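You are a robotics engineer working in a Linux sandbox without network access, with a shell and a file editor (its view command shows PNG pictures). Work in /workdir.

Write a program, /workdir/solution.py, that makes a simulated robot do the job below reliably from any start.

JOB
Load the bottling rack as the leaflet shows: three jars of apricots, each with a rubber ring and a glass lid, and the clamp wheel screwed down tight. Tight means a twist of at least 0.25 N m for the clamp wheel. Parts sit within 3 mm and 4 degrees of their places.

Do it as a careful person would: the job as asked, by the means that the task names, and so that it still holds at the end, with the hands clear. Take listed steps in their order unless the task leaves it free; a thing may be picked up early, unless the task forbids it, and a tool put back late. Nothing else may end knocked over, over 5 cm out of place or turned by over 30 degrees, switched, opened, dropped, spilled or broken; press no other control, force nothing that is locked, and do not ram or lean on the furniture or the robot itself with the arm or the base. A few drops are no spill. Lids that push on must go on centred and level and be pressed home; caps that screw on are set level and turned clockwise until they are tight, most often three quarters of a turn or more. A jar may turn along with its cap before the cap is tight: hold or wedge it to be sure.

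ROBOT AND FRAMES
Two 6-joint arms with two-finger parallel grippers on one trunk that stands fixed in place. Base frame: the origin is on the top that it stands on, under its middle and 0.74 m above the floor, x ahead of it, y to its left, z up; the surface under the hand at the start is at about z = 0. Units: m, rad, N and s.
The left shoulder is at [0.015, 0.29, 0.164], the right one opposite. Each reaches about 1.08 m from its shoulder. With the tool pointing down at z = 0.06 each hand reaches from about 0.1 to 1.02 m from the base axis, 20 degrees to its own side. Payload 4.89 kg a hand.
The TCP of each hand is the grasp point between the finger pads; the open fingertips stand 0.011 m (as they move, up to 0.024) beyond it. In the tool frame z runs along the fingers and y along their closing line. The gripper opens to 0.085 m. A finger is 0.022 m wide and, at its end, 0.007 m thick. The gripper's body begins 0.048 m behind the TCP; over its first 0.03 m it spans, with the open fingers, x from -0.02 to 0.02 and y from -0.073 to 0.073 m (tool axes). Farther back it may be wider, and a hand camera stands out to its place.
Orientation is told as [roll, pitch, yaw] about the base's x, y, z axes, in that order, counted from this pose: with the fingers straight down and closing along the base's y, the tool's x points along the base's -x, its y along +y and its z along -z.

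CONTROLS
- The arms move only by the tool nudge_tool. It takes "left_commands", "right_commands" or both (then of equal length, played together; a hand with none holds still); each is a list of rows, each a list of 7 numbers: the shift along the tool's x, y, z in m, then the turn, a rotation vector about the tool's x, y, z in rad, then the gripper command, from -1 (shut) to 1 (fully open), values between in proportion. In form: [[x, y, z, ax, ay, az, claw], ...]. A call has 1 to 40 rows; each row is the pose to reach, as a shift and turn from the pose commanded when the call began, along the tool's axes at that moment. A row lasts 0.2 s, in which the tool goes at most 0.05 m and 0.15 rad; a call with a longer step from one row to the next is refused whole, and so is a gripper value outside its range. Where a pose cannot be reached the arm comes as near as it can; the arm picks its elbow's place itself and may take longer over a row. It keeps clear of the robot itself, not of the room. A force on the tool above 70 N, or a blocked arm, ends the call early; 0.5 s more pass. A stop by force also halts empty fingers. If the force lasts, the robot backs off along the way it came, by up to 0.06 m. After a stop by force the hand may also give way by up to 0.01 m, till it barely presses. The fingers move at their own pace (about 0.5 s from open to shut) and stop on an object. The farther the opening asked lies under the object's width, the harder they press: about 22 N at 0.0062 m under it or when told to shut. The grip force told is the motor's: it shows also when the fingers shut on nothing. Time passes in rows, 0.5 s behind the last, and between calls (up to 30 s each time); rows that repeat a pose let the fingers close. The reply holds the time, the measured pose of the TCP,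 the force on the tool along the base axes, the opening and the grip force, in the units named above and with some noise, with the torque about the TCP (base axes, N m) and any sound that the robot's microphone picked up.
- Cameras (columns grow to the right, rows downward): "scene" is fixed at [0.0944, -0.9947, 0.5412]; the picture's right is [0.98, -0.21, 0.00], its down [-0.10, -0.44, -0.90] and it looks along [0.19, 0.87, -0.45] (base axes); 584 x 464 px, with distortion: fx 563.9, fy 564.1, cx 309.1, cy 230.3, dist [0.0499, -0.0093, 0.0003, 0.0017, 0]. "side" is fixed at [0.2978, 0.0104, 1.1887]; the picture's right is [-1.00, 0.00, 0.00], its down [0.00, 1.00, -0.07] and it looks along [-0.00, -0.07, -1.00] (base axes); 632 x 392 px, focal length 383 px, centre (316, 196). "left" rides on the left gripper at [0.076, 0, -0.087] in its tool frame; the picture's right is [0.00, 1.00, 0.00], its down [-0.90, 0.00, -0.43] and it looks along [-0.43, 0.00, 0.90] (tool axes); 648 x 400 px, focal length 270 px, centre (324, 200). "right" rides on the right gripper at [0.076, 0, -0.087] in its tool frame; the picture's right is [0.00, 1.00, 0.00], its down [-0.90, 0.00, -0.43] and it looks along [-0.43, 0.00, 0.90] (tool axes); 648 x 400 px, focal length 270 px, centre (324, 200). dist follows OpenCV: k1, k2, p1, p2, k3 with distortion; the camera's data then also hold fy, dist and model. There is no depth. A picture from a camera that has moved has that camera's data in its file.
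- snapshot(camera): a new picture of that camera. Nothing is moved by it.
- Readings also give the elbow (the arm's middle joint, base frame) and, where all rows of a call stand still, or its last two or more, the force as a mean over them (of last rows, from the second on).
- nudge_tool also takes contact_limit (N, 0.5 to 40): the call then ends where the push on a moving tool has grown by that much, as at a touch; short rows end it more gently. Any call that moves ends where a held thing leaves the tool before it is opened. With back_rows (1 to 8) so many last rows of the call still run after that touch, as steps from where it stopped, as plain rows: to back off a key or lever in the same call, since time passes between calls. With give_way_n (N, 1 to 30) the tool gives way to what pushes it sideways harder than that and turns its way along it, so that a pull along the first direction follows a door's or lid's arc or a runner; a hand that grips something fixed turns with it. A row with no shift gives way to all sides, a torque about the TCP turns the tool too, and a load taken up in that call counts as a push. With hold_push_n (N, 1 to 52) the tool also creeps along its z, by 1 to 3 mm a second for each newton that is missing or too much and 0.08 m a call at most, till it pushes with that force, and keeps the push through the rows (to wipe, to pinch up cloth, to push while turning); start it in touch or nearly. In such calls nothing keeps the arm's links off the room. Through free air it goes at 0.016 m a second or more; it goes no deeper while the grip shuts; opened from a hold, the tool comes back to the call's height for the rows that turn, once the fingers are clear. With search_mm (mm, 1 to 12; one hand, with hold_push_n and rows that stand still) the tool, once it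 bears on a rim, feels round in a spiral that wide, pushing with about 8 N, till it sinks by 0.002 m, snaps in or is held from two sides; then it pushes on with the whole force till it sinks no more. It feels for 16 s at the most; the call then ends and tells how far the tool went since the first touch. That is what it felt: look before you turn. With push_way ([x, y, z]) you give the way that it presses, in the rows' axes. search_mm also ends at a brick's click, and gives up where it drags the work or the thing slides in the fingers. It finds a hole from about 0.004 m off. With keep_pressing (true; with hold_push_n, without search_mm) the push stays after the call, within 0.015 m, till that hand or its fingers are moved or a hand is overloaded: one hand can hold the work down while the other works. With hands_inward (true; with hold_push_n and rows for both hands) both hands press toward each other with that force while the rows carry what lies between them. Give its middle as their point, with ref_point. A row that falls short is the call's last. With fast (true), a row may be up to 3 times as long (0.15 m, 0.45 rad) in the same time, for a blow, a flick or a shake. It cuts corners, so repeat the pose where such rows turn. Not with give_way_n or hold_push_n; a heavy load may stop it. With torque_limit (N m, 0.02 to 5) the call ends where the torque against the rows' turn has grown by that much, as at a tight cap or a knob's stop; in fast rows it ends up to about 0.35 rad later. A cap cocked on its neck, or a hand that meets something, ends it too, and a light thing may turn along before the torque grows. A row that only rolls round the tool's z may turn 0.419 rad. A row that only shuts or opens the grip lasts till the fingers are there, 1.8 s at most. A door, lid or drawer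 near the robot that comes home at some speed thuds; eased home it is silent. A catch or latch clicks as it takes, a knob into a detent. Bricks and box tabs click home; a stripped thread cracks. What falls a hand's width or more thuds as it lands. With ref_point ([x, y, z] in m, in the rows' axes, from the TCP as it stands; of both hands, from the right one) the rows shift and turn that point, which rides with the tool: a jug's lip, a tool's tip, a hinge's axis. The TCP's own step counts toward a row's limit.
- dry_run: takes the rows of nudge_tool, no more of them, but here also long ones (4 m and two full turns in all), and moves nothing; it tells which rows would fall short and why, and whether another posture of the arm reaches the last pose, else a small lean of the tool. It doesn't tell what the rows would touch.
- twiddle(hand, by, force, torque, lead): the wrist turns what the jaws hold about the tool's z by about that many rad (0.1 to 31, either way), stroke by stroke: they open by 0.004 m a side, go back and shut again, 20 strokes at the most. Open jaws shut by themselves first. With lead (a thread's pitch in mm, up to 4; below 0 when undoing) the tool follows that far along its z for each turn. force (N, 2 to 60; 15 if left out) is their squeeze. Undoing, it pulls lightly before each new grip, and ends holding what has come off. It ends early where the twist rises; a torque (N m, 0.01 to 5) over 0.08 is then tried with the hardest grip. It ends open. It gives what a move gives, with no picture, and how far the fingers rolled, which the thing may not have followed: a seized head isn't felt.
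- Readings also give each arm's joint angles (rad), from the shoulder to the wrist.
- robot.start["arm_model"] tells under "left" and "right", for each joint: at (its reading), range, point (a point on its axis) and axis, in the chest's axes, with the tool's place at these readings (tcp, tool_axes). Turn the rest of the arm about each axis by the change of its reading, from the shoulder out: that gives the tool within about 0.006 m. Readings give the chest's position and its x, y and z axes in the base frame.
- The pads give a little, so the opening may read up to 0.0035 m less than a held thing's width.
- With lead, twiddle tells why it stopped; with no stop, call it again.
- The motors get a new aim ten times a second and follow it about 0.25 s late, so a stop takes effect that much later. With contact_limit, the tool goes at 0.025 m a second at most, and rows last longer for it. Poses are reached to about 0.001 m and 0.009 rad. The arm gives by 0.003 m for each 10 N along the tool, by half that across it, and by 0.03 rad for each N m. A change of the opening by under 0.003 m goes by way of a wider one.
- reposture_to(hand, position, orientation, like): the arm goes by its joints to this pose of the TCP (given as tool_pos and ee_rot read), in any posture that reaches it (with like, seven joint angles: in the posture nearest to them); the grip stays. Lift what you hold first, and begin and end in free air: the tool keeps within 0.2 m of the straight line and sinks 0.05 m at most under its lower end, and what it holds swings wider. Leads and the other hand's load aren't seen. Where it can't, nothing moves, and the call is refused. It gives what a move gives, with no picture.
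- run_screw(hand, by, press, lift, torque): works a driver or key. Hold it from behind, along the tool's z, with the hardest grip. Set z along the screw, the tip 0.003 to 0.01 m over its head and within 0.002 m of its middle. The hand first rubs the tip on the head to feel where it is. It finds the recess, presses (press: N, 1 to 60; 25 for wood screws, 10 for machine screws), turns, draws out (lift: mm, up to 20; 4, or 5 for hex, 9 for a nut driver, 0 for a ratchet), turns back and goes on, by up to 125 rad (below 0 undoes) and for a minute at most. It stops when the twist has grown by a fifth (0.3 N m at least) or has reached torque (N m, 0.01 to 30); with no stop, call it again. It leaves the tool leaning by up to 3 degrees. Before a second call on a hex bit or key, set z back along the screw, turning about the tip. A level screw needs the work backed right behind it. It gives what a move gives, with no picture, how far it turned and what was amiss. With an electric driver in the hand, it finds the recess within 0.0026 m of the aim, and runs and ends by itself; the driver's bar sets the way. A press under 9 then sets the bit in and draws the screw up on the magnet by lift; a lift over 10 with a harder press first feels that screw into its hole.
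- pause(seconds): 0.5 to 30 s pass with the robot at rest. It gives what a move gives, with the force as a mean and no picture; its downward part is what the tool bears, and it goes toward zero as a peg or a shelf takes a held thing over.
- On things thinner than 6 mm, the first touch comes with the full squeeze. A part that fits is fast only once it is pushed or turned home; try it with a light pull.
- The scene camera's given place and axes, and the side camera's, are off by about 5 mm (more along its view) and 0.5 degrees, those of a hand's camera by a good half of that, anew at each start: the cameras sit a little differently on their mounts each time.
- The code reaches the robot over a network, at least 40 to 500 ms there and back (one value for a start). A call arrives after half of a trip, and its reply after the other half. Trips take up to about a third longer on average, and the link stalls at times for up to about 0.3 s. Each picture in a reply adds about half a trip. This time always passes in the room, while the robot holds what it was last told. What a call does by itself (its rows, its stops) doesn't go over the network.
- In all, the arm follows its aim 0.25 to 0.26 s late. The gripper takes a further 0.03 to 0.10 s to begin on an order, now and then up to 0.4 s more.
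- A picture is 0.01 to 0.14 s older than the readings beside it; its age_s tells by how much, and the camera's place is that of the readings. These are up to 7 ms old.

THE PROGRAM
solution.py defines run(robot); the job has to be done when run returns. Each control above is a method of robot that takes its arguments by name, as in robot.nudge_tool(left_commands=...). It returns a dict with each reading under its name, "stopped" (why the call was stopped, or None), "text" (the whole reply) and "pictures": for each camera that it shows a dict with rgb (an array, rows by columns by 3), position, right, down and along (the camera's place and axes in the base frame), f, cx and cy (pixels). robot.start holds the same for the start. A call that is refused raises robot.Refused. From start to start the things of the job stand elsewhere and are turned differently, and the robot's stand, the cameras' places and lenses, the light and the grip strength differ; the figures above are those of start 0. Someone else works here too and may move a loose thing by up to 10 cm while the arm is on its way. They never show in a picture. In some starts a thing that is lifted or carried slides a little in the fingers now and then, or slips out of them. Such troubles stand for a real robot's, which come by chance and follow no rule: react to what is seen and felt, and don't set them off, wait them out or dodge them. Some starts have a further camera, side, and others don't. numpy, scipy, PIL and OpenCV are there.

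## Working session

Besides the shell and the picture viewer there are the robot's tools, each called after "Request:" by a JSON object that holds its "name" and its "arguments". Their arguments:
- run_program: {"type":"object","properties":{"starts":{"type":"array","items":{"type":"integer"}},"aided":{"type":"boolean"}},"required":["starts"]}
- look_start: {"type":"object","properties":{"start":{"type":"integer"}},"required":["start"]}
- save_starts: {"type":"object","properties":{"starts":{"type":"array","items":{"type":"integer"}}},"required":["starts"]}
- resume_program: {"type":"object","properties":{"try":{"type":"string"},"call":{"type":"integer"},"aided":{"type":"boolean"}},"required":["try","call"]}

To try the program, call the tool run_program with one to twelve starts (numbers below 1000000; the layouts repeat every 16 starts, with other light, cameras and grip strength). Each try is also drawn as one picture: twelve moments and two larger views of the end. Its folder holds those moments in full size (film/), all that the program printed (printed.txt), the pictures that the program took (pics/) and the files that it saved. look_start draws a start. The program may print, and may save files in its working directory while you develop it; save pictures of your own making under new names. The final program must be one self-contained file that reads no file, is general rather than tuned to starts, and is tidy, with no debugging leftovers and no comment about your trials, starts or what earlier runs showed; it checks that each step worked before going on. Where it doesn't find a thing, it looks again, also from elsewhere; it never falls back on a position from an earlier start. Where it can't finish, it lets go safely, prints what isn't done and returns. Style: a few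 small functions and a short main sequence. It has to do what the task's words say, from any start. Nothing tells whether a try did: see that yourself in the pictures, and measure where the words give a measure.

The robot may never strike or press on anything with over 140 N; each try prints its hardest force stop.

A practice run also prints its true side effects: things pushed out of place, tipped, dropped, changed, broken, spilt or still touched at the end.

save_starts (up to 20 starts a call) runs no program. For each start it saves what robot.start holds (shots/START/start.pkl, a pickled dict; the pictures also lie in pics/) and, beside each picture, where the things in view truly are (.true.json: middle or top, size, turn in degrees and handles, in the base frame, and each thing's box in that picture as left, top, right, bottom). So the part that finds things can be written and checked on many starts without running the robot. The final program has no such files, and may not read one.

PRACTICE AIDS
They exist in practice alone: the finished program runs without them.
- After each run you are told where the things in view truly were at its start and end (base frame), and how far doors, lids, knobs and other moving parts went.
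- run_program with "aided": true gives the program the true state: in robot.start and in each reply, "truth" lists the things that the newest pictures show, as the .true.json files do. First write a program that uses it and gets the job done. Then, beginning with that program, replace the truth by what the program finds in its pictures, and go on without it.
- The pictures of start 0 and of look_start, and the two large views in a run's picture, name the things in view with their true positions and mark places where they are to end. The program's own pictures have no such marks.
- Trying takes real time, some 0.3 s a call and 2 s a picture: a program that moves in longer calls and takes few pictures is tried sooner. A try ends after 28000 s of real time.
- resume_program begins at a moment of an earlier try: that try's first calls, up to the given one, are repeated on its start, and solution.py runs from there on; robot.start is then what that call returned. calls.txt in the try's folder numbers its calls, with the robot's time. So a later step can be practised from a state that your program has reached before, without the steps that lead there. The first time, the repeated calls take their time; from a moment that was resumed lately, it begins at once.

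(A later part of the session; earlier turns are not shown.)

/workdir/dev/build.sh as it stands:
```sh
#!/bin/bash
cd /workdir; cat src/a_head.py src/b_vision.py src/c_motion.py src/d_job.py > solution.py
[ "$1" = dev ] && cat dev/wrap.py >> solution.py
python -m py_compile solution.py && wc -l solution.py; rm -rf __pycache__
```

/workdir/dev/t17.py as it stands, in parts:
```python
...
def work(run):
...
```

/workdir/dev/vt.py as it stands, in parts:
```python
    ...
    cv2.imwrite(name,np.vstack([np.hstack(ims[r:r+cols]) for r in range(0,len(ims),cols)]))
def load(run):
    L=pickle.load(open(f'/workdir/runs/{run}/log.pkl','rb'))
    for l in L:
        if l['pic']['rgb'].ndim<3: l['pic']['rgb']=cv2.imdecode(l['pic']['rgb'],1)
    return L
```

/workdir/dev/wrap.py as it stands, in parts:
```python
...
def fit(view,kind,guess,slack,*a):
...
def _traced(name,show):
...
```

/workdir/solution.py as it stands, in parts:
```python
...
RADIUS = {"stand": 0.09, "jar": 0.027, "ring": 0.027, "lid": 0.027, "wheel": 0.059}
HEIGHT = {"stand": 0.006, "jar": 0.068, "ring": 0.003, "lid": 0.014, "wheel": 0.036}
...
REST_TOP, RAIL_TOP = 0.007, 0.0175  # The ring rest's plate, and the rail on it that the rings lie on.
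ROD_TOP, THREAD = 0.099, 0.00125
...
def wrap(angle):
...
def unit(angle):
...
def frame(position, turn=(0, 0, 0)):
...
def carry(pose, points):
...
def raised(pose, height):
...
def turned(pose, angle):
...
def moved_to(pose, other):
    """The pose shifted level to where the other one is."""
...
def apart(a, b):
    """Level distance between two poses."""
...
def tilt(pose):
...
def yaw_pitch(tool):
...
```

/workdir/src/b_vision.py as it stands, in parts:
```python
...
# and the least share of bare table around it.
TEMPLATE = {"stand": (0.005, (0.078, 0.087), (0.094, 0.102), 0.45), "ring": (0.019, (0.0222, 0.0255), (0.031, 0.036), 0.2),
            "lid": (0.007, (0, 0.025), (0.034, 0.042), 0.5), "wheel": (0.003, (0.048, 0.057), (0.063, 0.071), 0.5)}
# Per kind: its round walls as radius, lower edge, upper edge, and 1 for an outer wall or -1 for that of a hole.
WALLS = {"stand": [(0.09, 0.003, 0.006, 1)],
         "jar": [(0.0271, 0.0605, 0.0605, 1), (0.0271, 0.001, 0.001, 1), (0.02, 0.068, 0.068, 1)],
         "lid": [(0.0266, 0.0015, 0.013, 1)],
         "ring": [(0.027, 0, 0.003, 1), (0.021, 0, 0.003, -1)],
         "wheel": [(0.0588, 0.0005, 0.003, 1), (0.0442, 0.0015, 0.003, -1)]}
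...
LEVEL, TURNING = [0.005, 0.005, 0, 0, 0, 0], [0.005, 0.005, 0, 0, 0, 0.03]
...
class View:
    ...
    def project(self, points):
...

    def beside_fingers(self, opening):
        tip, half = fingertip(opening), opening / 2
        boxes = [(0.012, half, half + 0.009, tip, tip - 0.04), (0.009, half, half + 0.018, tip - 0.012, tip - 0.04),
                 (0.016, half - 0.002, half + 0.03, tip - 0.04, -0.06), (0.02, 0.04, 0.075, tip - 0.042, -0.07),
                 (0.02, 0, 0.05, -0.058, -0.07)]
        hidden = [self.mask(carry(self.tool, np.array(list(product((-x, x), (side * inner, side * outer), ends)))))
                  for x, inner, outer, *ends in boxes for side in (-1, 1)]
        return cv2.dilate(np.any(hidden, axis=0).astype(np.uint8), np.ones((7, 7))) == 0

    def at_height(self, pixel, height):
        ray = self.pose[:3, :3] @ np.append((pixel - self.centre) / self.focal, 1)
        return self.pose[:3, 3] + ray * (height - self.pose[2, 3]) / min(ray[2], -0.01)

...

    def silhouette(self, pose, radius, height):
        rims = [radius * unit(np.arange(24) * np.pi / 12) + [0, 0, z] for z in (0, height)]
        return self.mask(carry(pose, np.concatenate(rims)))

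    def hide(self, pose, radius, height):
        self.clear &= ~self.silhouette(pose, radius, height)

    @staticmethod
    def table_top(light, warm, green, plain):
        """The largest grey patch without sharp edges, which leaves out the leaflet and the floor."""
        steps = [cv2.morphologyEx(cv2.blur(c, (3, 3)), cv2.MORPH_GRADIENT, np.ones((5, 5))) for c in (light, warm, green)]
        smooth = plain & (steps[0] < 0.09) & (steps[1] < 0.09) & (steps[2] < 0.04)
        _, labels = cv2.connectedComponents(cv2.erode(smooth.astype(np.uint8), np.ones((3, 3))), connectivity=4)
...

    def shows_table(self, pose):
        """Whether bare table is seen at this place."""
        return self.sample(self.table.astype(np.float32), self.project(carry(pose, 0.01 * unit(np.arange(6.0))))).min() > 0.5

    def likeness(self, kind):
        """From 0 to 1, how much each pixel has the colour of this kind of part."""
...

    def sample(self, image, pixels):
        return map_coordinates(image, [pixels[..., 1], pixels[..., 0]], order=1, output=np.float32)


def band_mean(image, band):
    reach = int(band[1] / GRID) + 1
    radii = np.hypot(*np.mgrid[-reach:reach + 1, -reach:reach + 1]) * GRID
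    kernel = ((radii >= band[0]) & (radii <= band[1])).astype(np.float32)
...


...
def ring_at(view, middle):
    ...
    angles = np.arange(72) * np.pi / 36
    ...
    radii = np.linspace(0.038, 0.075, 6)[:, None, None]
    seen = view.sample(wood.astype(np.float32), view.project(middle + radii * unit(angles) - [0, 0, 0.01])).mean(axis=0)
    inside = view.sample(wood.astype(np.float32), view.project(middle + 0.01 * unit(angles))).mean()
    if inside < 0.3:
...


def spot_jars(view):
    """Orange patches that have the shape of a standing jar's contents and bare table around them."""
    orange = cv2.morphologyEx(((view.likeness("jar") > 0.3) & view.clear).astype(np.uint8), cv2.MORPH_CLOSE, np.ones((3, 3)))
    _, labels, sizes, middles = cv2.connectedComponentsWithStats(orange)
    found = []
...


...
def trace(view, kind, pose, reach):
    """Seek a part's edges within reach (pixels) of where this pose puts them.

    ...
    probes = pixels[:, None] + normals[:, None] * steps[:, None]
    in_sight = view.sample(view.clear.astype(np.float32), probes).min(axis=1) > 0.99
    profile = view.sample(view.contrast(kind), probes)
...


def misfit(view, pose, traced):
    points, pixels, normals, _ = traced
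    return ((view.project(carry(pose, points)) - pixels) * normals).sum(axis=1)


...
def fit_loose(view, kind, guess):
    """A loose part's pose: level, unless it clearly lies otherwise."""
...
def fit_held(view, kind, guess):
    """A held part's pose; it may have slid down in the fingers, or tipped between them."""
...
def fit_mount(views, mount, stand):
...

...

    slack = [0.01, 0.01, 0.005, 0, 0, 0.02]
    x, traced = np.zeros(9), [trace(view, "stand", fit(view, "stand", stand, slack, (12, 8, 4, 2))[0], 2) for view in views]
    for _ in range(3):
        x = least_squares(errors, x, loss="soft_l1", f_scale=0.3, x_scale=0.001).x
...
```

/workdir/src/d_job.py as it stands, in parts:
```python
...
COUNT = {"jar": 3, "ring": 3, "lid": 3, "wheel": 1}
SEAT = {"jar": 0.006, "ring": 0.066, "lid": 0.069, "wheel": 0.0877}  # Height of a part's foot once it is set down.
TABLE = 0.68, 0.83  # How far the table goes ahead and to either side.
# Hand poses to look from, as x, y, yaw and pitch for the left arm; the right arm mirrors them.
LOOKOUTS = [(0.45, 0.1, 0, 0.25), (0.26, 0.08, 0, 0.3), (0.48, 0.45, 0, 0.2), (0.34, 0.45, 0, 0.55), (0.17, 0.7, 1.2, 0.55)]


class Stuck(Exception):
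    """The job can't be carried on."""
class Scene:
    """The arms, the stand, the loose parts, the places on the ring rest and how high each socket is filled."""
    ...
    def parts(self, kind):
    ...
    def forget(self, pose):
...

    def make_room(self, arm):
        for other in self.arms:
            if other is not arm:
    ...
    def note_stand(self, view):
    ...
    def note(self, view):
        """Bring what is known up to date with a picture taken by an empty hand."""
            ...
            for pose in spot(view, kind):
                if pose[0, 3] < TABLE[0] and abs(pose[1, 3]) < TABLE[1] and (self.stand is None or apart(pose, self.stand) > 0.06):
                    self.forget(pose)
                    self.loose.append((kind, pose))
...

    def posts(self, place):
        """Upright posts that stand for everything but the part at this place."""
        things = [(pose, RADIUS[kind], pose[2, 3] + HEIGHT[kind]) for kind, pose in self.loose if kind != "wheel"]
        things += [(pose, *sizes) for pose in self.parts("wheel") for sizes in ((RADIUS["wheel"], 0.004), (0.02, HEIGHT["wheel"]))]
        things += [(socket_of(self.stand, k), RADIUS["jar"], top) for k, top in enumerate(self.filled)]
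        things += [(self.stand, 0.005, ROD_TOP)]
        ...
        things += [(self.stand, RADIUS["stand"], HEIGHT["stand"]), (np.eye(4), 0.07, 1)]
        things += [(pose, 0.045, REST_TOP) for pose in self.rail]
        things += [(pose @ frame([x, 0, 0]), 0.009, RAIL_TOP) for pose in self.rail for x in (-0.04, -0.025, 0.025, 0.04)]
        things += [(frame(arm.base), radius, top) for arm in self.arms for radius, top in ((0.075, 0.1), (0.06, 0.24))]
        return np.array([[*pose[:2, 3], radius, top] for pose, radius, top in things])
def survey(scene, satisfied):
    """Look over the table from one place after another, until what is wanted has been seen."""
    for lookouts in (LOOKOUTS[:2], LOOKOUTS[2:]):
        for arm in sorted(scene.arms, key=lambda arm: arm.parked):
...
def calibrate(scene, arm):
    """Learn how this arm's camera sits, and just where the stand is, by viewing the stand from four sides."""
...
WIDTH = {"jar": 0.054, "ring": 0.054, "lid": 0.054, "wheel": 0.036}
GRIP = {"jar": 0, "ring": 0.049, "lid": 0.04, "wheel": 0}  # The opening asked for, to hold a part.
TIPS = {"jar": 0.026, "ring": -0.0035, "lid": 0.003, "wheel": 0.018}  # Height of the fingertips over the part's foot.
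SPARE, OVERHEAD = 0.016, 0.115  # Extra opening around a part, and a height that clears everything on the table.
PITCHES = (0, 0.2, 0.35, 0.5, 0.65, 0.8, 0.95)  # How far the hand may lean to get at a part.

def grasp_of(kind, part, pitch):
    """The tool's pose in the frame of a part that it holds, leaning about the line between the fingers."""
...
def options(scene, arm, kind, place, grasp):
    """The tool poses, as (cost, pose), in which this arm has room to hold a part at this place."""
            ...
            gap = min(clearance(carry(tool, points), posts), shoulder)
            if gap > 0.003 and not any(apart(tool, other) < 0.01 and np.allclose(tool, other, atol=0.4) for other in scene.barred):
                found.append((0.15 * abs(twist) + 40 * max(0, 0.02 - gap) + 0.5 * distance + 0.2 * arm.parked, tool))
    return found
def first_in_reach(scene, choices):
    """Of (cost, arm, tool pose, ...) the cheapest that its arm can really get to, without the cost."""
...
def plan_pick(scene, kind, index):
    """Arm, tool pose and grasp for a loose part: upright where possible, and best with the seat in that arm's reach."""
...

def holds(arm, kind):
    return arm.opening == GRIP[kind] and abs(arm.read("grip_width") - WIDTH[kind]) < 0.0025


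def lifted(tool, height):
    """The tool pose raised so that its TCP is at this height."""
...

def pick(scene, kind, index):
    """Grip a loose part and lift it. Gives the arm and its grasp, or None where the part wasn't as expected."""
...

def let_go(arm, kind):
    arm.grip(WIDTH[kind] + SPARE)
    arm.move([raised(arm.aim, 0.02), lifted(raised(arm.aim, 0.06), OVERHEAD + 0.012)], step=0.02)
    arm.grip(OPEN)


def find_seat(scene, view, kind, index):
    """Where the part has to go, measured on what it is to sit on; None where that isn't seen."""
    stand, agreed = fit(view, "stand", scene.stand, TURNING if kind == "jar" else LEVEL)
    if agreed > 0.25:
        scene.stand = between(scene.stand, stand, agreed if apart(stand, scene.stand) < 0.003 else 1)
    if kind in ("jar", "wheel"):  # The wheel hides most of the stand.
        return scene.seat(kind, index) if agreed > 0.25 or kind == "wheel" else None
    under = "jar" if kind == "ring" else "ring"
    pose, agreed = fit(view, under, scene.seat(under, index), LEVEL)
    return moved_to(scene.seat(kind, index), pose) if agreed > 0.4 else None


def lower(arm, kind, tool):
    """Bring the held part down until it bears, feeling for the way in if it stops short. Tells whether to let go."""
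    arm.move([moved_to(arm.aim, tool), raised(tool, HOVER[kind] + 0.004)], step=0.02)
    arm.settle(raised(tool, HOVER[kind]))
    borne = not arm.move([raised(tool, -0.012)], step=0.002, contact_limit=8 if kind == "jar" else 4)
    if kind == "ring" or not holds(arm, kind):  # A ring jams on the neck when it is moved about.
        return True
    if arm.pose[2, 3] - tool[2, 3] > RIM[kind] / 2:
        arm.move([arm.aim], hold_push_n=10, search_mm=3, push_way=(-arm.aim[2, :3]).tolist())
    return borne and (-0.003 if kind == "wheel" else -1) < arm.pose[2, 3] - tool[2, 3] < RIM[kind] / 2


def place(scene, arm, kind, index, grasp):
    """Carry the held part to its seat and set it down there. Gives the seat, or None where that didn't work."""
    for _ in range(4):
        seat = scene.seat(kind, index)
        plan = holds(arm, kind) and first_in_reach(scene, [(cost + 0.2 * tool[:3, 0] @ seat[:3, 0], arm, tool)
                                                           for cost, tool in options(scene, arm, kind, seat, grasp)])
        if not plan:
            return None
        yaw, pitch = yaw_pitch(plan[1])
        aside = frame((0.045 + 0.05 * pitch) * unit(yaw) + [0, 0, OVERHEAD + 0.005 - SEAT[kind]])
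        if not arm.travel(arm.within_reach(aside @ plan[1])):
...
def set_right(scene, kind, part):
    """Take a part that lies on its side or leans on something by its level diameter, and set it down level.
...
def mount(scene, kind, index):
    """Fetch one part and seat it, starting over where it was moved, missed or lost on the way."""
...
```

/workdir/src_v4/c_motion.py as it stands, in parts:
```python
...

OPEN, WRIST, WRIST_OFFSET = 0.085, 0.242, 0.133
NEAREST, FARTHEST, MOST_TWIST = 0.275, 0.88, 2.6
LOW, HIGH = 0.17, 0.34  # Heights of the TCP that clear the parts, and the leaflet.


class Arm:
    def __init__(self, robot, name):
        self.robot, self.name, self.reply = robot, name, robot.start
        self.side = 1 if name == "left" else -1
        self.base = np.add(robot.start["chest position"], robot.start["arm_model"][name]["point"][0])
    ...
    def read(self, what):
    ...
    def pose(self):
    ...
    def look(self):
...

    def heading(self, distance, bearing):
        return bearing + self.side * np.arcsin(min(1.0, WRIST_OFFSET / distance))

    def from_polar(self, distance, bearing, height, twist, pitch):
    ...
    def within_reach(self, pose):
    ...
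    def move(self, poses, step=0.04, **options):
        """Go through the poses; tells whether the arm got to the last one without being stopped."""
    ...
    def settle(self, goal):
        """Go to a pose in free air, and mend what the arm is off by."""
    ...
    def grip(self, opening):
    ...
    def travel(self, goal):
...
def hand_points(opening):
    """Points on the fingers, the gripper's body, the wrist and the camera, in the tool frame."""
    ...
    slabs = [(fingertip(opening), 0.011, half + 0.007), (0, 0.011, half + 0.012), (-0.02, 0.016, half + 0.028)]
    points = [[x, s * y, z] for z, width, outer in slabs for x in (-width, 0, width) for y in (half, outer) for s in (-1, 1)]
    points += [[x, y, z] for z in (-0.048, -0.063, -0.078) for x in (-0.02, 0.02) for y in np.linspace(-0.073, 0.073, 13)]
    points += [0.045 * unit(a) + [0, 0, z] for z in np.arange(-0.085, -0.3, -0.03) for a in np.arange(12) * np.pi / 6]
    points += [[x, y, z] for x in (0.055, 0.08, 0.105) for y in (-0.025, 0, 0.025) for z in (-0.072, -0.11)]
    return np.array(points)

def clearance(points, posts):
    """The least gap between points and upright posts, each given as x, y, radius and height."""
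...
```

```bash
cd /workdir && cat -n src/d_job.py | sed -n 241,460p; cat dev/wrap.py; cat dev/sum.sh
```

```text
   241	
   242	
   243	def lower(arm, kind, tool):
   244	    """Bring the held part down until it bears, feeling for the way in if it stops short. Tells whether to let go."""
   245	    arm.move([moved_to(arm.aim, tool), raised(tool, HOVER[kind] + 0.004)], step=0.02)
   246	    arm.settle(raised(tool, HOVER[kind]))
   247	    borne = not arm.move([raised(tool, -0.012)], step=0.002, contact_limit=8 if kind == "jar" else 4)
   248	    if kind == "ring" or not holds(arm, kind):  # A ring jams on the neck when it is moved about.
   249	        return True
   250	    if arm.pose[2, 3] - tool[2, 3] > RIM[kind] / 2:
   251	        arm.move([arm.aim], hold_push_n=10, search_mm=3, push_way=(-arm.aim[2, :3]).tolist())
   252	    return borne and (-0.003 if kind == "wheel" else -1) < arm.pose[2, 3] - tool[2, 3] < RIM[kind] / 2
   253	
   254	
   255	def place(scene, arm, kind, index, grasp):
   256	    """Carry the held part to its seat and set it down there. Gives the seat, or None where that didn't work."""
   257	    for _ in range(4):
   258	        seat = scene.seat(kind, index)
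   259	        plan = holds(arm, kind) and first_in_reach(scene, [(cost + 0.2 * tool[:3, 0] @ seat[:3, 0], arm, tool)
   260	                                                           for cost, tool in options(scene, arm, kind, seat, grasp)])
   261	        if not plan:
   262	            return None
   263	        yaw, pitch = yaw_pitch(plan[1])
   264	        aside = frame((0.045 + 0.05 * pitch) * unit(yaw) + [0, 0, OVERHEAD + 0.005 - SEAT[kind]])
   265	        if not arm.travel(arm.within_reach(aside @ plan[1])):
   266	            arm.grip(GRIP[kind])
   267	        if not holds(arm, kind):
   268	            return None
   269	        view = arm.look()
   270	        held, agreed = fit_held(view, kind, arm.pose @ np.linalg.inv(grasp))
   271	        if agreed > 0.3:
   272	            grasp = np.linalg.inv(held) @ arm.pose
   273	        elif kind in ("ring", "lid"):
   274	            return None
   275	        view.hide(held, RADIUS[kind] + 0.003, WALLS[kind][0][2])
   276	        found = find_seat(scene, view, kind, index)
   277	        if found is not None and lower(arm, kind, frame(found[:3, 3], [0, 0, yaw]) @ grasp):
   278	            return found
   279	        arm.move([raised(arm.aim, 0.02)], step=0.005)
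   280	        arm.move([lifted(arm.aim, 0.25)])
   281	        scene.note_stand(arm.look())
   282	    return None
   283	
   284	
   285	def astride(arm, place, yaw, opening):
   286	    """The upright tool pose that has a fingertip on either side of this place."""
   287	    poses = [backed(tool_pose(place[:3, 3], yaw + turn), fingertip(opening)) for turn in (0, np.pi)]
   288	    return min(poses, key=lambda pose: abs(arm.polar(pose)[3]) + abs(arm.polar(pose) - arm.polar(arm.aim))[3])
   289	
   290	
   291	def feel_top(arm, top, yaw):
   292	    """Press both fingertips on a part's rim; gives how much higher they bear than they should."""
   293	    tool, arm.opening = astride(arm, top, yaw, 0.046), 0.046
   294	    arm.move([raised(tool, 0.045), raised(tool, 0.03)], step=0.02)
   295	    arm.settle(raised(tool, 0.025))
   296	    arm.move([raised(tool, -0.008)], step=0.002, contact_limit=6)
   297	    excess = arm.pose[2, 3] - tool[2, 3]
   298	    arm.move([raised(tool, 0.045)], step=0.02)
   299	    return excess
   300	
   301	
   302	def squeeze(arm, shoulder, yaw):
   303	    """Close lightly on a jar's shoulder, which slides what lies on it into line with the jar."""
   304	    tool, arm.opening = astride(arm, raised(shoulder, -0.006), yaw, WIDTH["jar"]), 0.08
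   305	    arm.move([raised(tool, 0.055)])
   306	    if arm.move([tool], step=0.005, contact_limit=4):
   307	        arm.settle(tool)
   308	        arm.grip(WIDTH["jar"] - 0.001)
   309	        arm.grip(0.08)
   310	    arm.move([raised(tool, 0.055)], step=0.02)
   311	
   312	
   313	def press_home(arm, kind, seat):
   314	    """Press on a part that was set down, and squeeze it into line where it is cocked. Tells whether it is there."""
   315	    shoulder, outward = raised(seat, SEAT["ring"] - SEAT[kind]), np.arctan2(seat[1, 0], seat[0, 0])
   316	    top, yaw = shoulder if kind == "jar" else raised(seat, HEIGHT[kind]), yaw_pitch(arm.aim)[0]
   317	    for slant in (0.8, -0.8, 0, 0.8, -0.8, 0):
   318	        excess = feel_top(arm, top, yaw)
   319	        if excess < 0.0015:
   320	            return excess > -0.002
   321	        yaw = outward + slant
   322	        squeeze(arm, shoulder, yaw)
   323	    raise Stuck(f"a {kind} stays cocked")
   324	
   325	
   326	def put_down(arm):
   327	    arm.move([raised(arm.aim, -arm.aim[2, 3])], step=0.004, contact_limit=4)
   328	
   329	
   330	def set_aside(scene, arm, kind, grasp):
   331	    """Put a part that is still in the hand down on a free patch of table, to be gripped anew."""
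   332	    choices, posts = [], scene.posts(np.eye(4) + 9)
   333	    for x, y in product(np.arange(0.2, 0.39, 0.045), np.arange(-0.6, 0.61, 0.05)):
   334	        patch = frame([x, y, 0])
   335	        room = clearance(patch[None, :3, 3] - [0, 0, 1], posts) - RADIUS[kind]
   336	        if room > 0.025:
   337	            choices += [(cost + 3 * abs(y) - 20 * min(room, 0.07), arm, tool)
   338	                        for cost, tool in options(scene, arm, kind, patch, grasp) if backed(tool, WRIST)[0, 3] < 0.42]
   339	    plan = first_in_reach(scene, choices)
   340	    if not plan or arm.travel(lifted(plan[1], OVERHEAD)):
   341	        put_down(arm)
   342	        scene.loose.append((kind, moved_to(np.eye(4), arm.pose @ np.linalg.inv(grasp))))
   343	
   344	
   345	def set_right(scene, kind, part):
   346	    """Take a part that lies on its side or leans on something by its level diameter, and set it down level.
   347	
   348	    A jar is stood up by tipping the hand nearly level, which needs the hand's camera on the side of the neck.
   349	    """
   350	    axis, middle = part[:3, 2], carry(part, np.array([0, 0, HEIGHT[kind] / 2]))
   351	    downhill = np.arctan2(axis[1], axis[0])
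   352	    above = frame([*(middle + 0.005 * unit(downhill))[:2], RAIL_TOP + 0.004], [0, 0, downhill])
   353	    tips = backed(tool_pose([0, 0, 0], 0), fingertip(WIDTH[kind]))
   354	    plan = first_in_reach(scene, [(cost - 2 * tool[:3, 0] @ axis, arm, tool) for arm in scene.arms
   355	                                  for cost, tool in options(scene, arm, kind, above, tips) if abs(tool[:3, 1] @ axis) < 0.05])
   356	    if not plan:
   357	        return
   358	    arm, tool = plan
   359	    level, arm.opening = raised(tool, middle[2] - above[2, 3]), WIDTH[kind] + SPARE
   360	    arm.travel(lifted(tool, OVERHEAD))
   361	    arm.move([raised(level, -0.005 - 0.005 * tilt(part))], step=0.005, contact_limit=4)
   362	    if arm.pose[2, 3] < level[2, 3]:
   363	        arm.grip(GRIP[kind])
   364	    if holds(arm, kind):
   365	        scene.forget(above)
   366	        arm.move([raised(level, 0.03)], step=0.01)
   367	        set_aside(scene, arm, kind, grasp_of(kind, np.eye(4), 1.25 if tool[:3, 0] @ axis > 0.8 else 0))
   368	    else:
   369	        scene.barred.append(tool)
   370	    let_go(arm, kind)
   371	    look_around(scene, arm)
   372	
   373	
   374	def look_around(scene, arm):
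   375	    arm.move([lifted(arm.aim, 0.25)])
   376	    scene.note(arm.look())
   377	
   378	
   379	def mount(scene, kind, index):
   380	    """Fetch one part and seat it, starting over where it was moved, missed or lost on the way."""
   381	    for _ in range(10):
   382	        hold = pick(scene, kind, index)
   383	        if not hold:
   384	            continue
   385	        arm, grasp = hold
   386	        seat = place(scene, arm, kind, index, grasp)
   387	        if seat is None and holds(arm, kind):
   388	            set_aside(scene, arm, kind, grasp)
   389	        let_go(arm, kind)
   390	        if seat is not None and kind == "wheel":
   391	            return
   392	        if seat is not None and press_home(arm, kind, seat):
   393	            scene.filled[index] = max(scene.filled[index], SEAT[kind] + HEIGHT[kind])
   394	            return
   395	        arm.opening = OPEN
   396	        look_around(scene, arm)
   397	    raise Stuck(f"no {kind} could be fetched and seated")
   398	
   399	
   400	def tighten(scene):
   401	    """Run the wheel down the rod, then turn it on in small steps until the twist is well over what is asked."""
   402	    seat = scene.seat("wheel", 0)
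   403	    plan = first_in_reach(scene, [(cost, arm, tool) for arm in scene.arms
   404	                                  for cost, tool in options(scene, arm, "wheel", seat, grasp_of("wheel", seat, 0))])
   405	    if not plan:
   406	        raise Stuck("the wheel is out of reach")
   407	    arm, tool = plan
   408	    arm.travel(lifted(tool, LOW))
   409	    wheel, agreed = fit(arm.look(), "wheel", seat, LEVEL)
   410	    tool, arm.opening = moved_to(tool, wheel), WIDTH["wheel"] + SPARE
   411	    arm.move([lifted(tool, LOW)])
   412	    if agreed < 0.2 or not arm.move([tool], step=0.005, contact_limit=4):
   413	        raise Stuck("the wheel's knob can't be got at")
   414	    for _ in range(14):
   415	        arm.reply = arm.robot.twiddle(hand=arm.name, by=np.pi, force=20, torque=0.25, lead=THREAD * 1000)
   416	        arm.aim, tight = arm.pose, arm.reply["stopped"]
   417	        arm.move([raised(tool, arm.pose[2, 3] - tool[2, 3])])
   418	        if tight:
   419	            break
   420	    arm.grip(0)
   421	    twist = 0
   422	    for _ in range(24):
   423	        arm.move([turned(arm.aim, 0.05), turned(arm.aim, 0.05)])
   424	        twist = max(twist, arm.read("ft_torque")[2])
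   425	        if twist > 0.42:
   426	            break
   427	    let_go(arm, "wheel")
   428	    wheel, agreed = fit(arm.look(), "wheel", raised(wheel, -0.004), [0.001, 0.001, 0.004, 0, 0, 0])
   429	    if twist < 0.3 or wheel[2, 3] > SEAT["lid"] + HEIGHT["lid"] + 0.002:
   430	        raise Stuck("the wheel didn't come down tight on the lids")
   431	
   432	
   433	def run(robot):
   434	    scene = Scene(robot)
   435	    steps = [(kind, index) for kind, count in COUNT.items() for index in range(count)]
   436	    try:
   437	        for arm in scene.arms:
   438	            arm.move([lifted(arm.aim, HIGH)])
   439	        survey(scene, lambda: scene.stand is not None and all(len(scene.parts(kind)) >= COUNT[kind] for kind in COUNT))
   440	        if scene.stand is None:
   441	            raise Stuck("the stand is nowhere to be seen")
   442	        for arm in sorted(scene.arms, key=lambda arm: arm.parked):
   443	            calibrate(scene, arm)
   444	        while steps:
   445	            mount(scene, *steps[0])
   446	            steps.pop(0)
   447	        tighten(scene)
   448	        print("The rack is loaded and the wheel is tight.")
   449	    except (Stuck, robot.Refused) as reason:
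   450	        print(f"Stopped: {reason}. Not done:", *(f"{kind} {index + 1}," for kind, index in steps), "tightening the wheel.")
   451	    for arm in scene.arms:
   452	        if any(holds(arm, kind) for kind in COUNT):
   453	            put_down(arm)
   454	            arm.grip(OPEN)
   455	        arm.move([lifted(arm.aim, HIGH)])


# ======== development wrapper
import pickle, sys, traceback
_LOG, _NOW = [], dict(t=0, truth=None, looks=0, step='')
_N={'jar':'jar of apricots','ring':'rubber ring','lid':'glass lid','wheel':'clamp wheel','stand':'iron jar stand'}
_out=open('trace.txt','w')
def _say(*a): print(f"{_NOW['t']:5.0f}",*a,file=_out,flush=True)
def _mm(a): return ' '.join(f'{x*1000:.1f}' for x in a)
def _look(self):
    s=self.robot.snapshot(camera=self.name); _NOW['truth']=s.get('truth'); _NOW['t']=s.get('time_s',_NOW['t'])
    p=s['pictures'][self.name]
    _LOG.append(dict(hand=self.name,tag=sys._getframe(1).f_code.co_name,step=_NOW['step'],pose=self.pose,w=self.read('grip_width'),mount=self.mount,truth=s.get('truth'),t=_NOW['t'],fits=[],
        pic={k:(cv2.imencode('.png',v)[1] if k=='rgb' else v) for k,v in p.items()}))
    return View(p,self.pose,self.mount,self.read('grip_width'))
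Arm.look=_look
_fit=fit
def fit(view,kind,guess,slack,*a):
    pose,q=_fit(view,kind,guess,slack,*a); who=sys._getframe(1).f_code.co_name
    if who not in('fit_stand','<listcomp>','fit_mount') and not(who=='fit_loose' and slack is not LEVEL) and not (who=='fit_held'):
        _LOG[-1]['fits'].append(dict(who=who,kind=kind,guess=guess,pose=pose,q=q,slack=slack))
        e=''
        T=[t for t in (_NOW['truth'] or []) if t['name']==_N[kind]]
        if T:
            c=carry(pose,np.array([0,0,.05 if kind=='stand' else HEIGHT[kind]/2])); t=min(T,key=lambda t:np.linalg.norm(t['centre']-c))
            e=f"| err {_mm(c-t['centre'])} ttilt {t['tilt']}"
        _say(f"  [{len(_LOG)-1}] {who} {kind} q {q:.2f} at {_mm(pose[:3,3])} d {_mm((np.linalg.inv(guess)@pose)[:3,3])} tilt {np.degrees(tilt(pose)):.1f} {e}")
    return pose,q
_move=Arm.move
def _m(self,poses,step=0.04,**o):
    ok=_move(self,poses,step,**o); _NOW['t']=self.reply['time_s']; who=sys._getframe(1).f_code.co_name
    snd=[l for l in self.reply['text'].split('\n') if not l.startswith(('left','right','chest','time','stopped','stops so far','hardest press'))]
    miss=np.linalg.norm((self.pose-poses[-1])[:3,3])
    if not ok or snd or 'search_mm' in o or miss>.0025 or (who=='lower' and o) or (who=='tighten' and self.opening==0):
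        _say(f"  move {who} {self.name} at {_mm(self.pose[:3,3])} off {_mm((self.pose-poses[-1])[:3,3])} F {self.read('wrist_force')} Tz {self.read('ft_torque')[2]} w {self.read('grip_width')}",(self.reply['stopped'] or '').split('): ')[-1][:40],snd or '')
    return ok
Arm.move=_m
_reaches=Arm.reaches
def _r(self,poses):
    t=self.robot.dry_run(**self.commands(poses)); ok="every row is in reach" in t
    if not ok: _say('  dry',self.name,np.round(self.polar(poses[-1]),2),len(poses),t['text'].split('(',1)[-1][:75].replace('\n',' '))
    return ok
Arm.reaches=_r
def _traced(name,show):
    f=globals()[name]
    def g(*a,**k):
        if name=='mount': _NOW['step']=f'{a[1]} {a[2]}'; _say('==',_NOW['step'])
        r=f(*a,**k); s=show(a,r)
        if s: _say(name,s)
        return r
    globals()[name]=g
_traced('mount',lambda a,r:'')
_traced('plan_pick',lambda a,r:r and f"{r[0].name} {np.round(r[0].polar(r[1]),2)} at {_mm(r[1][:3,3])}" or 'NONE')
_traced('pick',lambda a,r:r and f"held {_mm(np.linalg.inv(r[1])[:3,3])} w {r[0].read('grip_width')}" or 'FAILED')
_traced('lower',lambda a,r:f"{r} {_mm((a[0].pose-a[2])[:3,3])}")
_traced('fit_loose',lambda a,r:tilt(r[0])>.01 and f"FALLEN q {r[1]:.2f} tilt {np.degrees(tilt(r[0])):.0f} axis {np.round(r[0][:2,2],2)}")
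_traced('fit_held',lambda a,r:f"[{len(_LOG)-1}] q {r[1]:.2f} d {_mm((np.linalg.inv(a[2])@r[0])[:3,3])} tilt {np.degrees(tilt(r[0])):.1f}")
_traced('first_in_reach',lambda a,r:sys._getframe(2).f_code.co_name in('set_right','set_aside') and f"{sys._getframe(2).f_code.co_name} of {len(a[1])}: "+(r and f"{r[0].name} {np.round(r[0].polar(r[1]),2)} at {_mm(r[1][:3,3])}" or 'NONE'))
_traced('set_right',lambda a,r:'done')
_traced('set_aside',lambda a,r:'done')
_traced('place',lambda a,r:'' if r is not None else 'FAILED')
_traced('squeeze',lambda a,r:'done')
_traced('feel_top',lambda a,r:f'{r*1000:.1f}')
_traced('survey',lambda a,r:str([(k,(p[:3,3]*1000).round().astype(int).tolist()) for k,p in a[0].loose]))
_traced('fit_mount',lambda a,r:f"{len(a[0])} views q {r[2]:.2f} stand {_mm(r[1][:2,3])} mount {_mm((np.linalg.inv(a[1])@r[0])[:3,3])}")
_run=run
def run(robot):
    try: _run(robot)
    finally: pickle.dump(_LOG,open('log.pkl','wb'))
#!/bin/bash
cd /workdir
for d in runs/$1_*; do t=$d/trace.txt; echo "$(basename $d) sq $(grep -c '^ *[0-9]* squeeze' $t) pickfail $(grep -c 'pick FAILED' $t) placefail $(grep -c 'place FAILED' $t) lowerF $(grep -c 'lower False' $t) lost: $(awk '/==/{s=$3 $4} /held thing left/{printf s"/"$3" "}' $t) search: $(awk '/==/{s=$3 $4} /went since/{printf s" "}' $t) | maxF $(grep -o 'F \[[^]]*\]' $t | tr -d 'F[],' | awk '{f=sqrt($1*$1+$2*$2+$3*$3); if(f>m)m=f} END{printf "%d",m}') | $(tail -1 $d/printed.txt | cut -c1-50)"; done
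```

```bash
cd /workdir && cp -r src src_v5 && python - <<'EOF'
import re
def sub(path, pairs):
    s=open(path).read()
    for a,b in pairs:
        assert s.count(a)==1,(path,s.count(a),a)
        s=s.replace(a,b)
    open(path,'w').write(s)

sub('src/b_vision.py',[
('''TEMPLATE = {"stand": (0.005, (0.078, 0.087), (0.094, 0.102), 0.45), "ring": (0.019, (0.0222, 0.0255), (0.031, 0.036), 0.2),
            "lid": (0.007, (0, 0.025), (0.034, 0.042), 0.5), "wheel": (0.003, (0.048, 0.057), (0.063, 0.071), 0.5)}''',
'''TEMPLATE = {"stand": (0.005, (0.078, 0.087), (0.094, 0.102), 0.45),
            "ring": (0.019, (0.0222, 0.0255), (0.031, 0.036), 0.2),
            "lid": (0.007, (0, 0.025), (0.034, 0.042), 0.5),
            "wheel": (0.003, (0.048, 0.057), (0.063, 0.071), 0.5)}'''),
('''        steps = [cv2.morphologyEx(cv2.blur(c, (3, 3)), cv2.MORPH_GRADIENT, np.ones((5, 5))) for c in (light, warm, green)]
''','''        steps = [cv2.morphologyEx(cv2.blur(channel, (3, 3)), cv2.MORPH_GRADIENT, np.ones((5, 5)))
                 for channel in (light, warm, green)]
'''),
('''        return self.sample(self.table.astype(np.float32), self.project(carry(pose, 0.01 * unit(np.arange(6.0))))).min() > 0.5
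''','''        pixels = self.project(carry(pose, 0.01 * unit(np.arange(6.0))))
        return self.sample(self.table, pixels).min() > 0.5
'''),
('''    def sample(self, image, pixels):
        return map_coordinates(image, [pixels[..., 1], pixels[..., 0]], order=1, output=np.float32)
''','''    @staticmethod
    def sample(image, pixels):
        return map_coordinates(image.astype(np.float32), [pixels[..., 1], pixels[..., 0]], order=1)
'''),
('''view.sample(wood.astype(np.float32), view.project(middle + radii''','''view.sample(wood, view.project(middle + radii'''),
('''view.sample(wood.astype(np.float32), view.project(middle + 0.01''','''view.sample(wood, view.project(middle + 0.01'''),
('''view.sample(view.clear.astype(np.float32), probes)''','''view.sample(view.clear, probes)'''),
('''    orange = cv2.morphologyEx(((view.likeness("jar") > 0.3) & view.clear).astype(np.uint8), cv2.MORPH_CLOSE, np.ones((3, 3)))
''','''    orange = ((view.likeness("jar") > 0.3) & view.clear).astype(np.uint8)
    orange = cv2.morphologyEx(orange, cv2.MORPH_CLOSE, np.ones((3, 3)))
'''),
('''    slack = [0.01, 0.01, 0.005, 0, 0, 0.02]
    x, traced = np.zeros(9), [trace(view, "stand", fit(view, "stand", stand, slack, (12, 8, 4, 2))[0], 2) for view in views]
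''','''    x, slack = np.zeros(9), [0.01, 0.01, 0.005, 0, 0, 0.02]
    traced = [trace(view, "stand", fit(view, "stand", stand, slack, (12, 8, 4, 2))[0], 2) for view in views]
'''),
('''    def beside_fingers(self, opening):
''','''    def beside_fingers(self, opening):
        """The pixels that the gripper doesn't cover."""
'''),
('''    def at_height(self, pixel, height):
''','''    def at_height(self, pixel, height):
        """The point at this height that a pixel shows."""
'''),
('''def band_mean(image, band):
''','''def band_mean(image, band):
    """Around each point of a map of the table, the mean between two radii."""
'''),
('''def misfit(view, pose, traced):
''','''def misfit(view, pose, traced):
    """By how many pixels each traced edge point lies off where this pose puts it."""
'''),
])

sub('src/c_motion.py',[
('''OPEN, WRIST, WRIST_OFFSET = 0.085, 0.242, 0.133
NEAREST, FARTHEST, MOST_TWIST = 0.275, 0.88, 2.6
''','''OPEN = 0.085
WRIST, WRIST_OFFSET = 0.242, 0.133  # How far the wrist lies behind the TCP, and beside the plane of the arm.
NEAREST, FARTHEST, MOST_TWIST = 0.275, 0.88, 2.6  # The wrist's range from the arm's base, and in its last joint.
'''),
('''class Arm:
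    def __init__''','''class Arm:
    """One arm with its gripper and camera; aim is the pose that it was last told."""

    def __init__'''),
('''    def heading(self, distance, bearing):
''','''    def heading(self, distance, bearing):
        """The way that the upper arm points, for a place of the wrist."""
'''),
('''    points = [[x, s * y, z] for z, width, outer in slabs for x in (-width, 0, width) for y in (half, outer) for s in (-1, 1)]
    points += [[x, y, z] for z in (-0.048, -0.063, -0.078) for x in (-0.02, 0.02) for y in np.linspace(-0.073, 0.073, 13)]
    points += [0.045 * unit(a) + [0, 0, z] for z in np.arange(-0.085, -0.3, -0.03) for a in np.arange(12) * np.pi / 6]
    points += [[x, y, z] for x in (0.055, 0.08, 0.105) for y in (-0.025, 0, 0.025) for z in (-0.072, -0.11)]
''','''    points = [[x, y, z] for z, width, outer in slabs for x in (-width, 0, width) for y in (-outer, -half, half, outer)]
    points += product((-0.02, 0.02), np.linspace(-0.073, 0.073, 13), (-0.048, -0.063, -0.078))
    points += [0.045 * unit(a) + [0, 0, z] for z in np.arange(-0.085, -0.3, -0.03) for a in np.arange(12) * np.pi / 6]
    points += product((0.055, 0.08, 0.105), (-0.025, 0, 0.025), (-0.072, -0.11))
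'''),
])

sub('src/d_job.py',[
('''LOOKOUTS = [(0.45, 0.1, 0, 0.25), (0.26, 0.08, 0, 0.3), (0.48, 0.45, 0, 0.2), (0.34, 0.45, 0, 0.55), (0.17, 0.7, 1.2, 0.55)]
''','''LOOKOUTS = ([(0.45, 0.1, 0, 0.25), (0.26, 0.08, 0, 0.3)],
            [(0.48, 0.45, 0, 0.2), (0.34, 0.45, 0, 0.55), (0.17, 0.7, 1.2, 0.55)])
NOWHERE = frame([9, 9, 0])
'''),
('''    for lookouts in (LOOKOUTS[:2], LOOKOUTS[2:]):''','''    for lookouts in LOOKOUTS:'''),
('''                if pose[0, 3] < TABLE[0] and abs(pose[1, 3]) < TABLE[1] and (self.stand is None or apart(pose, self.stand) > 0.06):
''','''                on_table = pose[0, 3] < TABLE[0] and abs(pose[1, 3]) < TABLE[1]
                if on_table and (self.stand is None or apart(pose, self.stand) > 0.06):
'''),
('''    def make_room(self, arm):
''','''    def bars(self, tool):
        return any(apart(tool, other) < 0.01 and np.allclose(tool, other, atol=0.4) for other in self.barred)

    def make_room(self, arm):
'''),
('''            if gap > 0.003 and not any(apart(tool, other) < 0.01 and np.allclose(tool, other, atol=0.4) for other in scene.barred):
''','''            if gap > 0.003 and not scene.bars(tool):
'''),
('''    def posts(self, place):''','''    def posts(self, place=NOWHERE):'''),
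('''        things += [(pose, *sizes) for pose in self.parts("wheel") for sizes in ((RADIUS["wheel"], 0.004), (0.02, HEIGHT["wheel"]))]
''','''        for pose in self.parts("wheel"):
            things += [(pose, RADIUS["wheel"], 0.004), (pose, 0.02, HEIGHT["wheel"])]
'''),
('''        things += [(pose, 0.045, REST_TOP) for pose in self.rail]
        things += [(pose @ frame([x, 0, 0]), 0.009, RAIL_TOP) for pose in self.rail for x in (-0.04, -0.025, 0.025, 0.04)]
''','''        for pose in self.rail:
            things += [(pose, 0.045, REST_TOP)]
            things += [(pose @ frame([x, 0, 0]), 0.009, RAIL_TOP) for x in (-0.04, -0.025, 0.025, 0.04)]
'''),
('''scene.posts(np.eye(4) + 9)''','''scene.posts()'''),
('''def holds(arm, kind):
''','''def holds(arm, kind):
    """Whether the fingers are told to grip this kind of part, and stand as far apart as it is wide."""
'''),
])

s=open('src/d_job.py').read()
def swap(start,end,new):
    global s
    i=s.index(start); j=s.index(end,i)
    s=s[:i]+new+s[j:]

swap('def pick(scene','def find_seat','''def let_go(arm, kind):
    """Open just enough, and rise clear of the part."""
    arm.grip(WIDTH[kind] + SPARE)
    arm.move([raised(arm.aim, 0.02), lifted(raised(arm.aim, 0.06), ABOVE)], step=0.02)
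    arm.grip(OPEN)


def put_down(arm):
    """Go straight down until the held part bears."""
    arm.move([raised(arm.aim, -arm.aim[2, 3])], step=0.004, contact_limit=4)


def look_around(scene, arm):
    """Rise, and see what lies where now."""
    arm.move([lifted(arm.aim, 0.25)])
    scene.note(arm.look())


def sight(scene, arm, kind, expected):
    """Measure a loose part from just above. Gives its pose and how well its outline agrees."""
    view = arm.look()
    scene.forget(expected)
    scene.note(view)
    guess = min(scene.parts(kind), key=lambda pose: apart(pose, expected), default=NOWHERE)
    return fit_loose(view, kind, moved_to(expected, guess) if apart(guess, expected) < 0.025 else expected)


def seize(scene, arm, kind, part, tool):
    """Go down around a part and, if it still lies there, grip it. Tells whether it is held."""
    arm.opening = WIDTH[kind] + SPARE
    arm.settle(lifted(tool, ABOVE))
    if not arm.move([tool], step=0.005, contact_limit=4):
        scene.barred.append(tool)
        return False
    arm.settle(tool)
    again, agreed = fit(arm.look(), kind, part, LEVEL)
    if agreed > 0.3 and apart(again, part) < 0.003:
        arm.grip(GRIP[kind])
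    return holds(arm, kind)


def lift_off(scene, arm, kind, part, tool):
    """Raise the gripped part, drawing it away from an arm's base that it stands close to. Gives the grasp."""
    scene.forget(part)
    held = np.linalg.inv(arm.pose) @ part
    held[1, 3] = 0
    away = min(((part[:3, 3] - other.base) * [1, 1, 0] for other in scene.arms), key=np.linalg.norm)
    away *= max(0, (0.115 + RADIUS[kind]) / np.linalg.norm(away) - 1)
    arm.move([raised(tool, 0.004), frame(away) @ raised(tool, 0.03)], step=0.01)
    return np.linalg.inv(held)


def pick(scene, kind, index):
    """Grip a loose part and lift it. Gives the arm and its grasp, or None where the part wasn't as expected."""
    plan = plan_pick(scene, kind, index)
    if not plan:
        scene.loose = [(other, pose) for other, pose in scene.loose if other != kind]
        survey(scene, lambda: plan_pick(scene, kind, index))
        return None
    arm, tool, grasp = plan
    arm.opening = OPEN
    arm.travel(lifted(tool, ABOVE))
    part, agreed = sight(scene, arm, kind, tool @ np.linalg.inv(grasp))
    if tilt(part) > 0.01:
        set_right(scene, kind, part)
        return None
    tool = part @ grasp
    if agreed < 0.35 or clearance(carry(tool, hand_points(WIDTH[kind] + SPARE)), scene.posts(part)) < 0.001:
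        return None
    if seize(scene, arm, kind, part, tool):
        return arm, lift_off(scene, arm, kind, part, tool)
    let_go(arm, kind)
    scene.note(arm.look())
    return None


''')

swap('def place(scene','def astride','''def bring(scene, arm, kind, index, grasp):
    """Carry the held part to where the camera sees its seat past it. Gives the hand's yaw, or None on a loss."""
    seat = scene.seat(kind, index)
    plan = holds(arm, kind) and first_in_reach(scene, [(cost + 0.2 * tool[:3, 0] @ seat[:3, 0], arm, tool)
                                                       for cost, tool in options(scene, arm, kind, seat, grasp)])
    if not plan:
        return None
    yaw, pitch = yaw_pitch(plan[1])
    aside = frame((0.045 + 0.05 * pitch) * unit(yaw) + [0, 0, OVERHEAD + 0.005 - SEAT[kind]])
    if not arm.travel(arm.within_reach(aside @ plan[1])):
        arm.grip(GRIP[kind])
    return yaw if holds(arm, kind) else None


def place(scene, arm, kind, index, grasp):
    """Set the held part down on its seat, measuring both first. Gives the seat, or None where that didn't work."""
    for _ in range(4):
        yaw = bring(scene, arm, kind, index, grasp)
        if yaw is None:
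            return None
        view = arm.look()
        held, agreed = fit_held(view, kind, arm.pose @ np.linalg.inv(grasp))
        if agreed > 0.3:
            grasp = np.linalg.inv(held) @ arm.pose
        elif kind in ("ring", "lid"):
            return None
        view.hide(held, RADIUS[kind] + 0.003, WALLS[kind][0][2])
        seat = find_seat(scene, view, kind, index)
        if seat is not None and lower(arm, kind, frame(seat[:3, 3], [0, 0, yaw]) @ grasp):
            return seat
        arm.move([raised(arm.aim, 0.02)], step=0.005)
        arm.move([lifted(arm.aim, 0.25)])
        scene.note_stand(arm.look())
    return None


''')
swap('def put_down(arm):\n    arm.move','def set_aside','')
swap('def look_around(scene, arm):\n    arm.move','def mount(','')
s=s.replace('def mount(','def load(').replace('            mount(scene, *steps[0])','            load(scene, *steps[0])')
a='''    plan = first_in_reach(scene, [(cost - 2 * tool[:3, 0] @ axis, arm, tool) for arm in scene.arms
                                  for cost, tool in options(scene, arm, kind, above, tips) if abs(tool[:3, 1] @ axis) < 0.05])
'''
assert a in s
s=s.replace(a,'''    plan = first_in_reach(scene, [(cost - 2 * tool[:3, 0] @ axis, arm, tool) for arm in scene.arms
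                                  for cost, tool in options(scene, arm, kind, above, tips)
                                  if abs(tool[:3, 1] @ axis) < 0.05])
''')
a='''SPARE, OVERHEAD = 0.016, 0.115  # Extra opening around a part, and a height that clears everything on the table.
'''
assert a in s
s=s.replace(a,'''SPARE = 0.016  # Extra opening around a part.
OVERHEAD, ABOVE = 0.115, 0.127  # A height that clears everything on the table, and one to measure a part from.
''')
i=s.index('def tighten(scene)')
s=s[:i]+'''def run_down(arm, tool):
    """Spin the wheel down the rod, half a turn at a time, until the twist rises."""
    for _ in range(14):
        arm.reply = arm.robot.twiddle(hand=arm.name, by=np.pi, force=20, torque=0.25, lead=THREAD * 1000)
        arm.aim, risen = arm.pose, arm.reply["stopped"]
        arm.move([raised(tool, arm.pose[2, 3] - tool[2, 3])])
        if risen:
            return


def turn_tight(arm):
    """Turn the wheel on in small steps until the twist is well over what is asked. Gives the twist reached."""
    arm.grip(0)
    twist = 0
    for _ in range(24):
        arm.move([turned(arm.aim, 0.05), turned(arm.aim, 0.05)])
        twist = max(twist, arm.read("ft_torque")[2])
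        if twist > 0.42:
            break
    return twist


def tighten(scene):
    """Screw the wheel down, and check that it is tight and lies on the lids."""
    seat = scene.seat("wheel", 0)
    plan = first_in_reach(scene, [(cost, arm, tool) for arm in scene.arms
                                  for cost, tool in options(scene, arm, "wheel", seat, grasp_of("wheel", seat, 0))])
    if not plan:
        raise Stuck("the wheel is out of reach")
    arm, tool = plan
    arm.travel(lifted(tool, LOW))
    wheel, agreed = fit(arm.look(), "wheel", seat, LEVEL)
    tool, arm.opening = moved_to(tool, wheel), WIDTH["wheel"] + SPARE
    arm.move([lifted(tool, LOW)])
    if agreed < 0.2 or not arm.move([tool], step=0.005, contact_limit=4):
        raise Stuck("the wheel's knob can't be got at")
    run_down(arm, tool)
    twist = turn_tight(arm)
    let_go(arm, "wheel")
    wheel, _ = fit(arm.look(), "wheel", raised(wheel, -0.004), [0.001, 0.001, 0.004, 0, 0, 0])
    if twist < 0.3 or wheel[2, 3] > SEAT["lid"] + HEIGHT["lid"] + 0.002:
        raise Stuck("the wheel didn't come down tight on the lids")
    print(f"The rack is loaded, and the wheel is tight at {twist:.2f} N m.")


# ---------------------------------------------------------------- the job

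def prepare(scene):
    """Find the stand and the parts, and calibrate both hand cameras."""
    for arm in scene.arms:
        arm.move([lifted(arm.aim, HIGH)])
    survey(scene, lambda: scene.stand is not None and all(len(scene.parts(kind)) >= COUNT[kind] for kind in COUNT))
    if scene.stand is None:
        raise Stuck("the stand is nowhere to be seen")
    for arm in sorted(scene.arms, key=lambda arm: arm.parked):
        calibrate(scene, arm)


def withdraw(arm):
    """Set down whatever is still held, and lift the hand clear."""
    if any(holds(arm, kind) for kind in COUNT):
        put_down(arm)
        arm.grip(OPEN)
    arm.move([lifted(arm.aim, HIGH)])


def run(robot):
    scene = Scene(robot)
    steps = [(kind, index) for kind, count in COUNT.items() for index in range(count)]
    try:
        prepare(scene)
        while steps:
            load(scene, *steps[0])
            steps.pop(0)
        tighten(scene)
    except (Stuck, robot.Refused) as reason:
        undone = [f"{kind} {index + 1}" for kind, index in steps] + ["tightening the wheel"]
        print(f"Stopped: {reason}. Not done: {', '.join(undone)}.")
    for arm in scene.arms:
        withdraw(arm)
'''
open('src/d_job.py','w').write(s)

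w=open('dev/wrap.py').read()
w=w.replace("name=='mount'","name=='load'").replace("_traced('mount'","_traced('load'").replace("who=='tighten' and self.opening==0","who=='turn_tight'")
open('dev/wrap.py','w').write(w)
EOF
grep -n "mount" dev/drop.py; dev/build.sh; awk 'length>120{print FILENAME":"FNR": "length}' solution.py; grep -n "OVERHEAD\|ABOVE" src/d_job.py
```

```text
25:_mount=mount; _SC=[None]
26:def mount(scene,kind,index):
29:    try: _mount(scene,kind,index); _say('RESULT',kind,index,'ok')
1044 solution.py
124:OVERHEAD, ABOVE = 0.115, 0.127  # A height that clears everything on the table, and one to measure a part from.
195:    arm.move([raised(arm.aim, 0.02), lifted(raised(arm.aim, 0.06), ABOVE)], step=0.02)
222:    arm.settle(lifted(tool, ABOVE))
253:    arm.travel(lifted(tool, ABOVE))
300:    aside = frame((0.045 + 0.05 * pitch) * unit(yaw) + [0, 0, OVERHEAD + 0.005 - SEAT[kind]])
379:    if not plan or arm.travel(lifted(plan[1], OVERHEAD)):
400:    arm.travel(lifted(tool, OVERHEAD))
```

```bash
cd /workdir && sed -i 's/_mount=mount/_mount=load/; s/^def mount(/def load(/' dev/drop.py && python - <<'EOF'
# undefined-name / unused-name check
import ast,builtins,symtable
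src=open('/workdir/solution.py').read()
t=symtable.symtable(src,'s','exec')
top={s.get_name() for s in t.get_symbols() if s.is_assigned() or s.is_imported()}
used=set()
def walk(tb):
    for s in tb.get_symbols():
        if s.is_referenced() and (s.is_global() or tb is t):
            used.add(s.get_name())
            if s.get_name() not in top and not hasattr(builtins,s.get_name()): print('UNDEFINED',tb.get_name(),s.get_name())
    for c in tb.get_children(): walk(c)
walk(t)
print('unused',top-used)
tree=ast.parse(src)
print(sorted([(n.end_lineno-n.lineno+1,n.name) for n in ast.walk(tree) if isinstance(n,ast.FunctionDef)])[-8:])
import importlib.util,numpy as np
def ld(code):
    g={}; exec(code,g); return g
new=ld(src); old=ld(''.join(open(f'/workdir/src_v5/{f}.py').read() for f in('a_head','b_vision','c_motion','d_job')))
a,b=new['hand_points'](.06),old['hand_points'](.06)
print(a.shape,b.shape,np.allclose(np.array(sorted(map(tuple,a))),np.array(sorted(map(tuple,b)))))
EOF
dev/build.sh dev
```

```text
unused {'run'}
[(18, 'fit_mount'), (19, 'load'), (19, 'trace'), (20, 'place'), (20, 'spot'), (21, 'tighten'), (22, 'pick'), (28, 'set_right')]
(228, 3) (228, 3) True
1113 solution.py
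```

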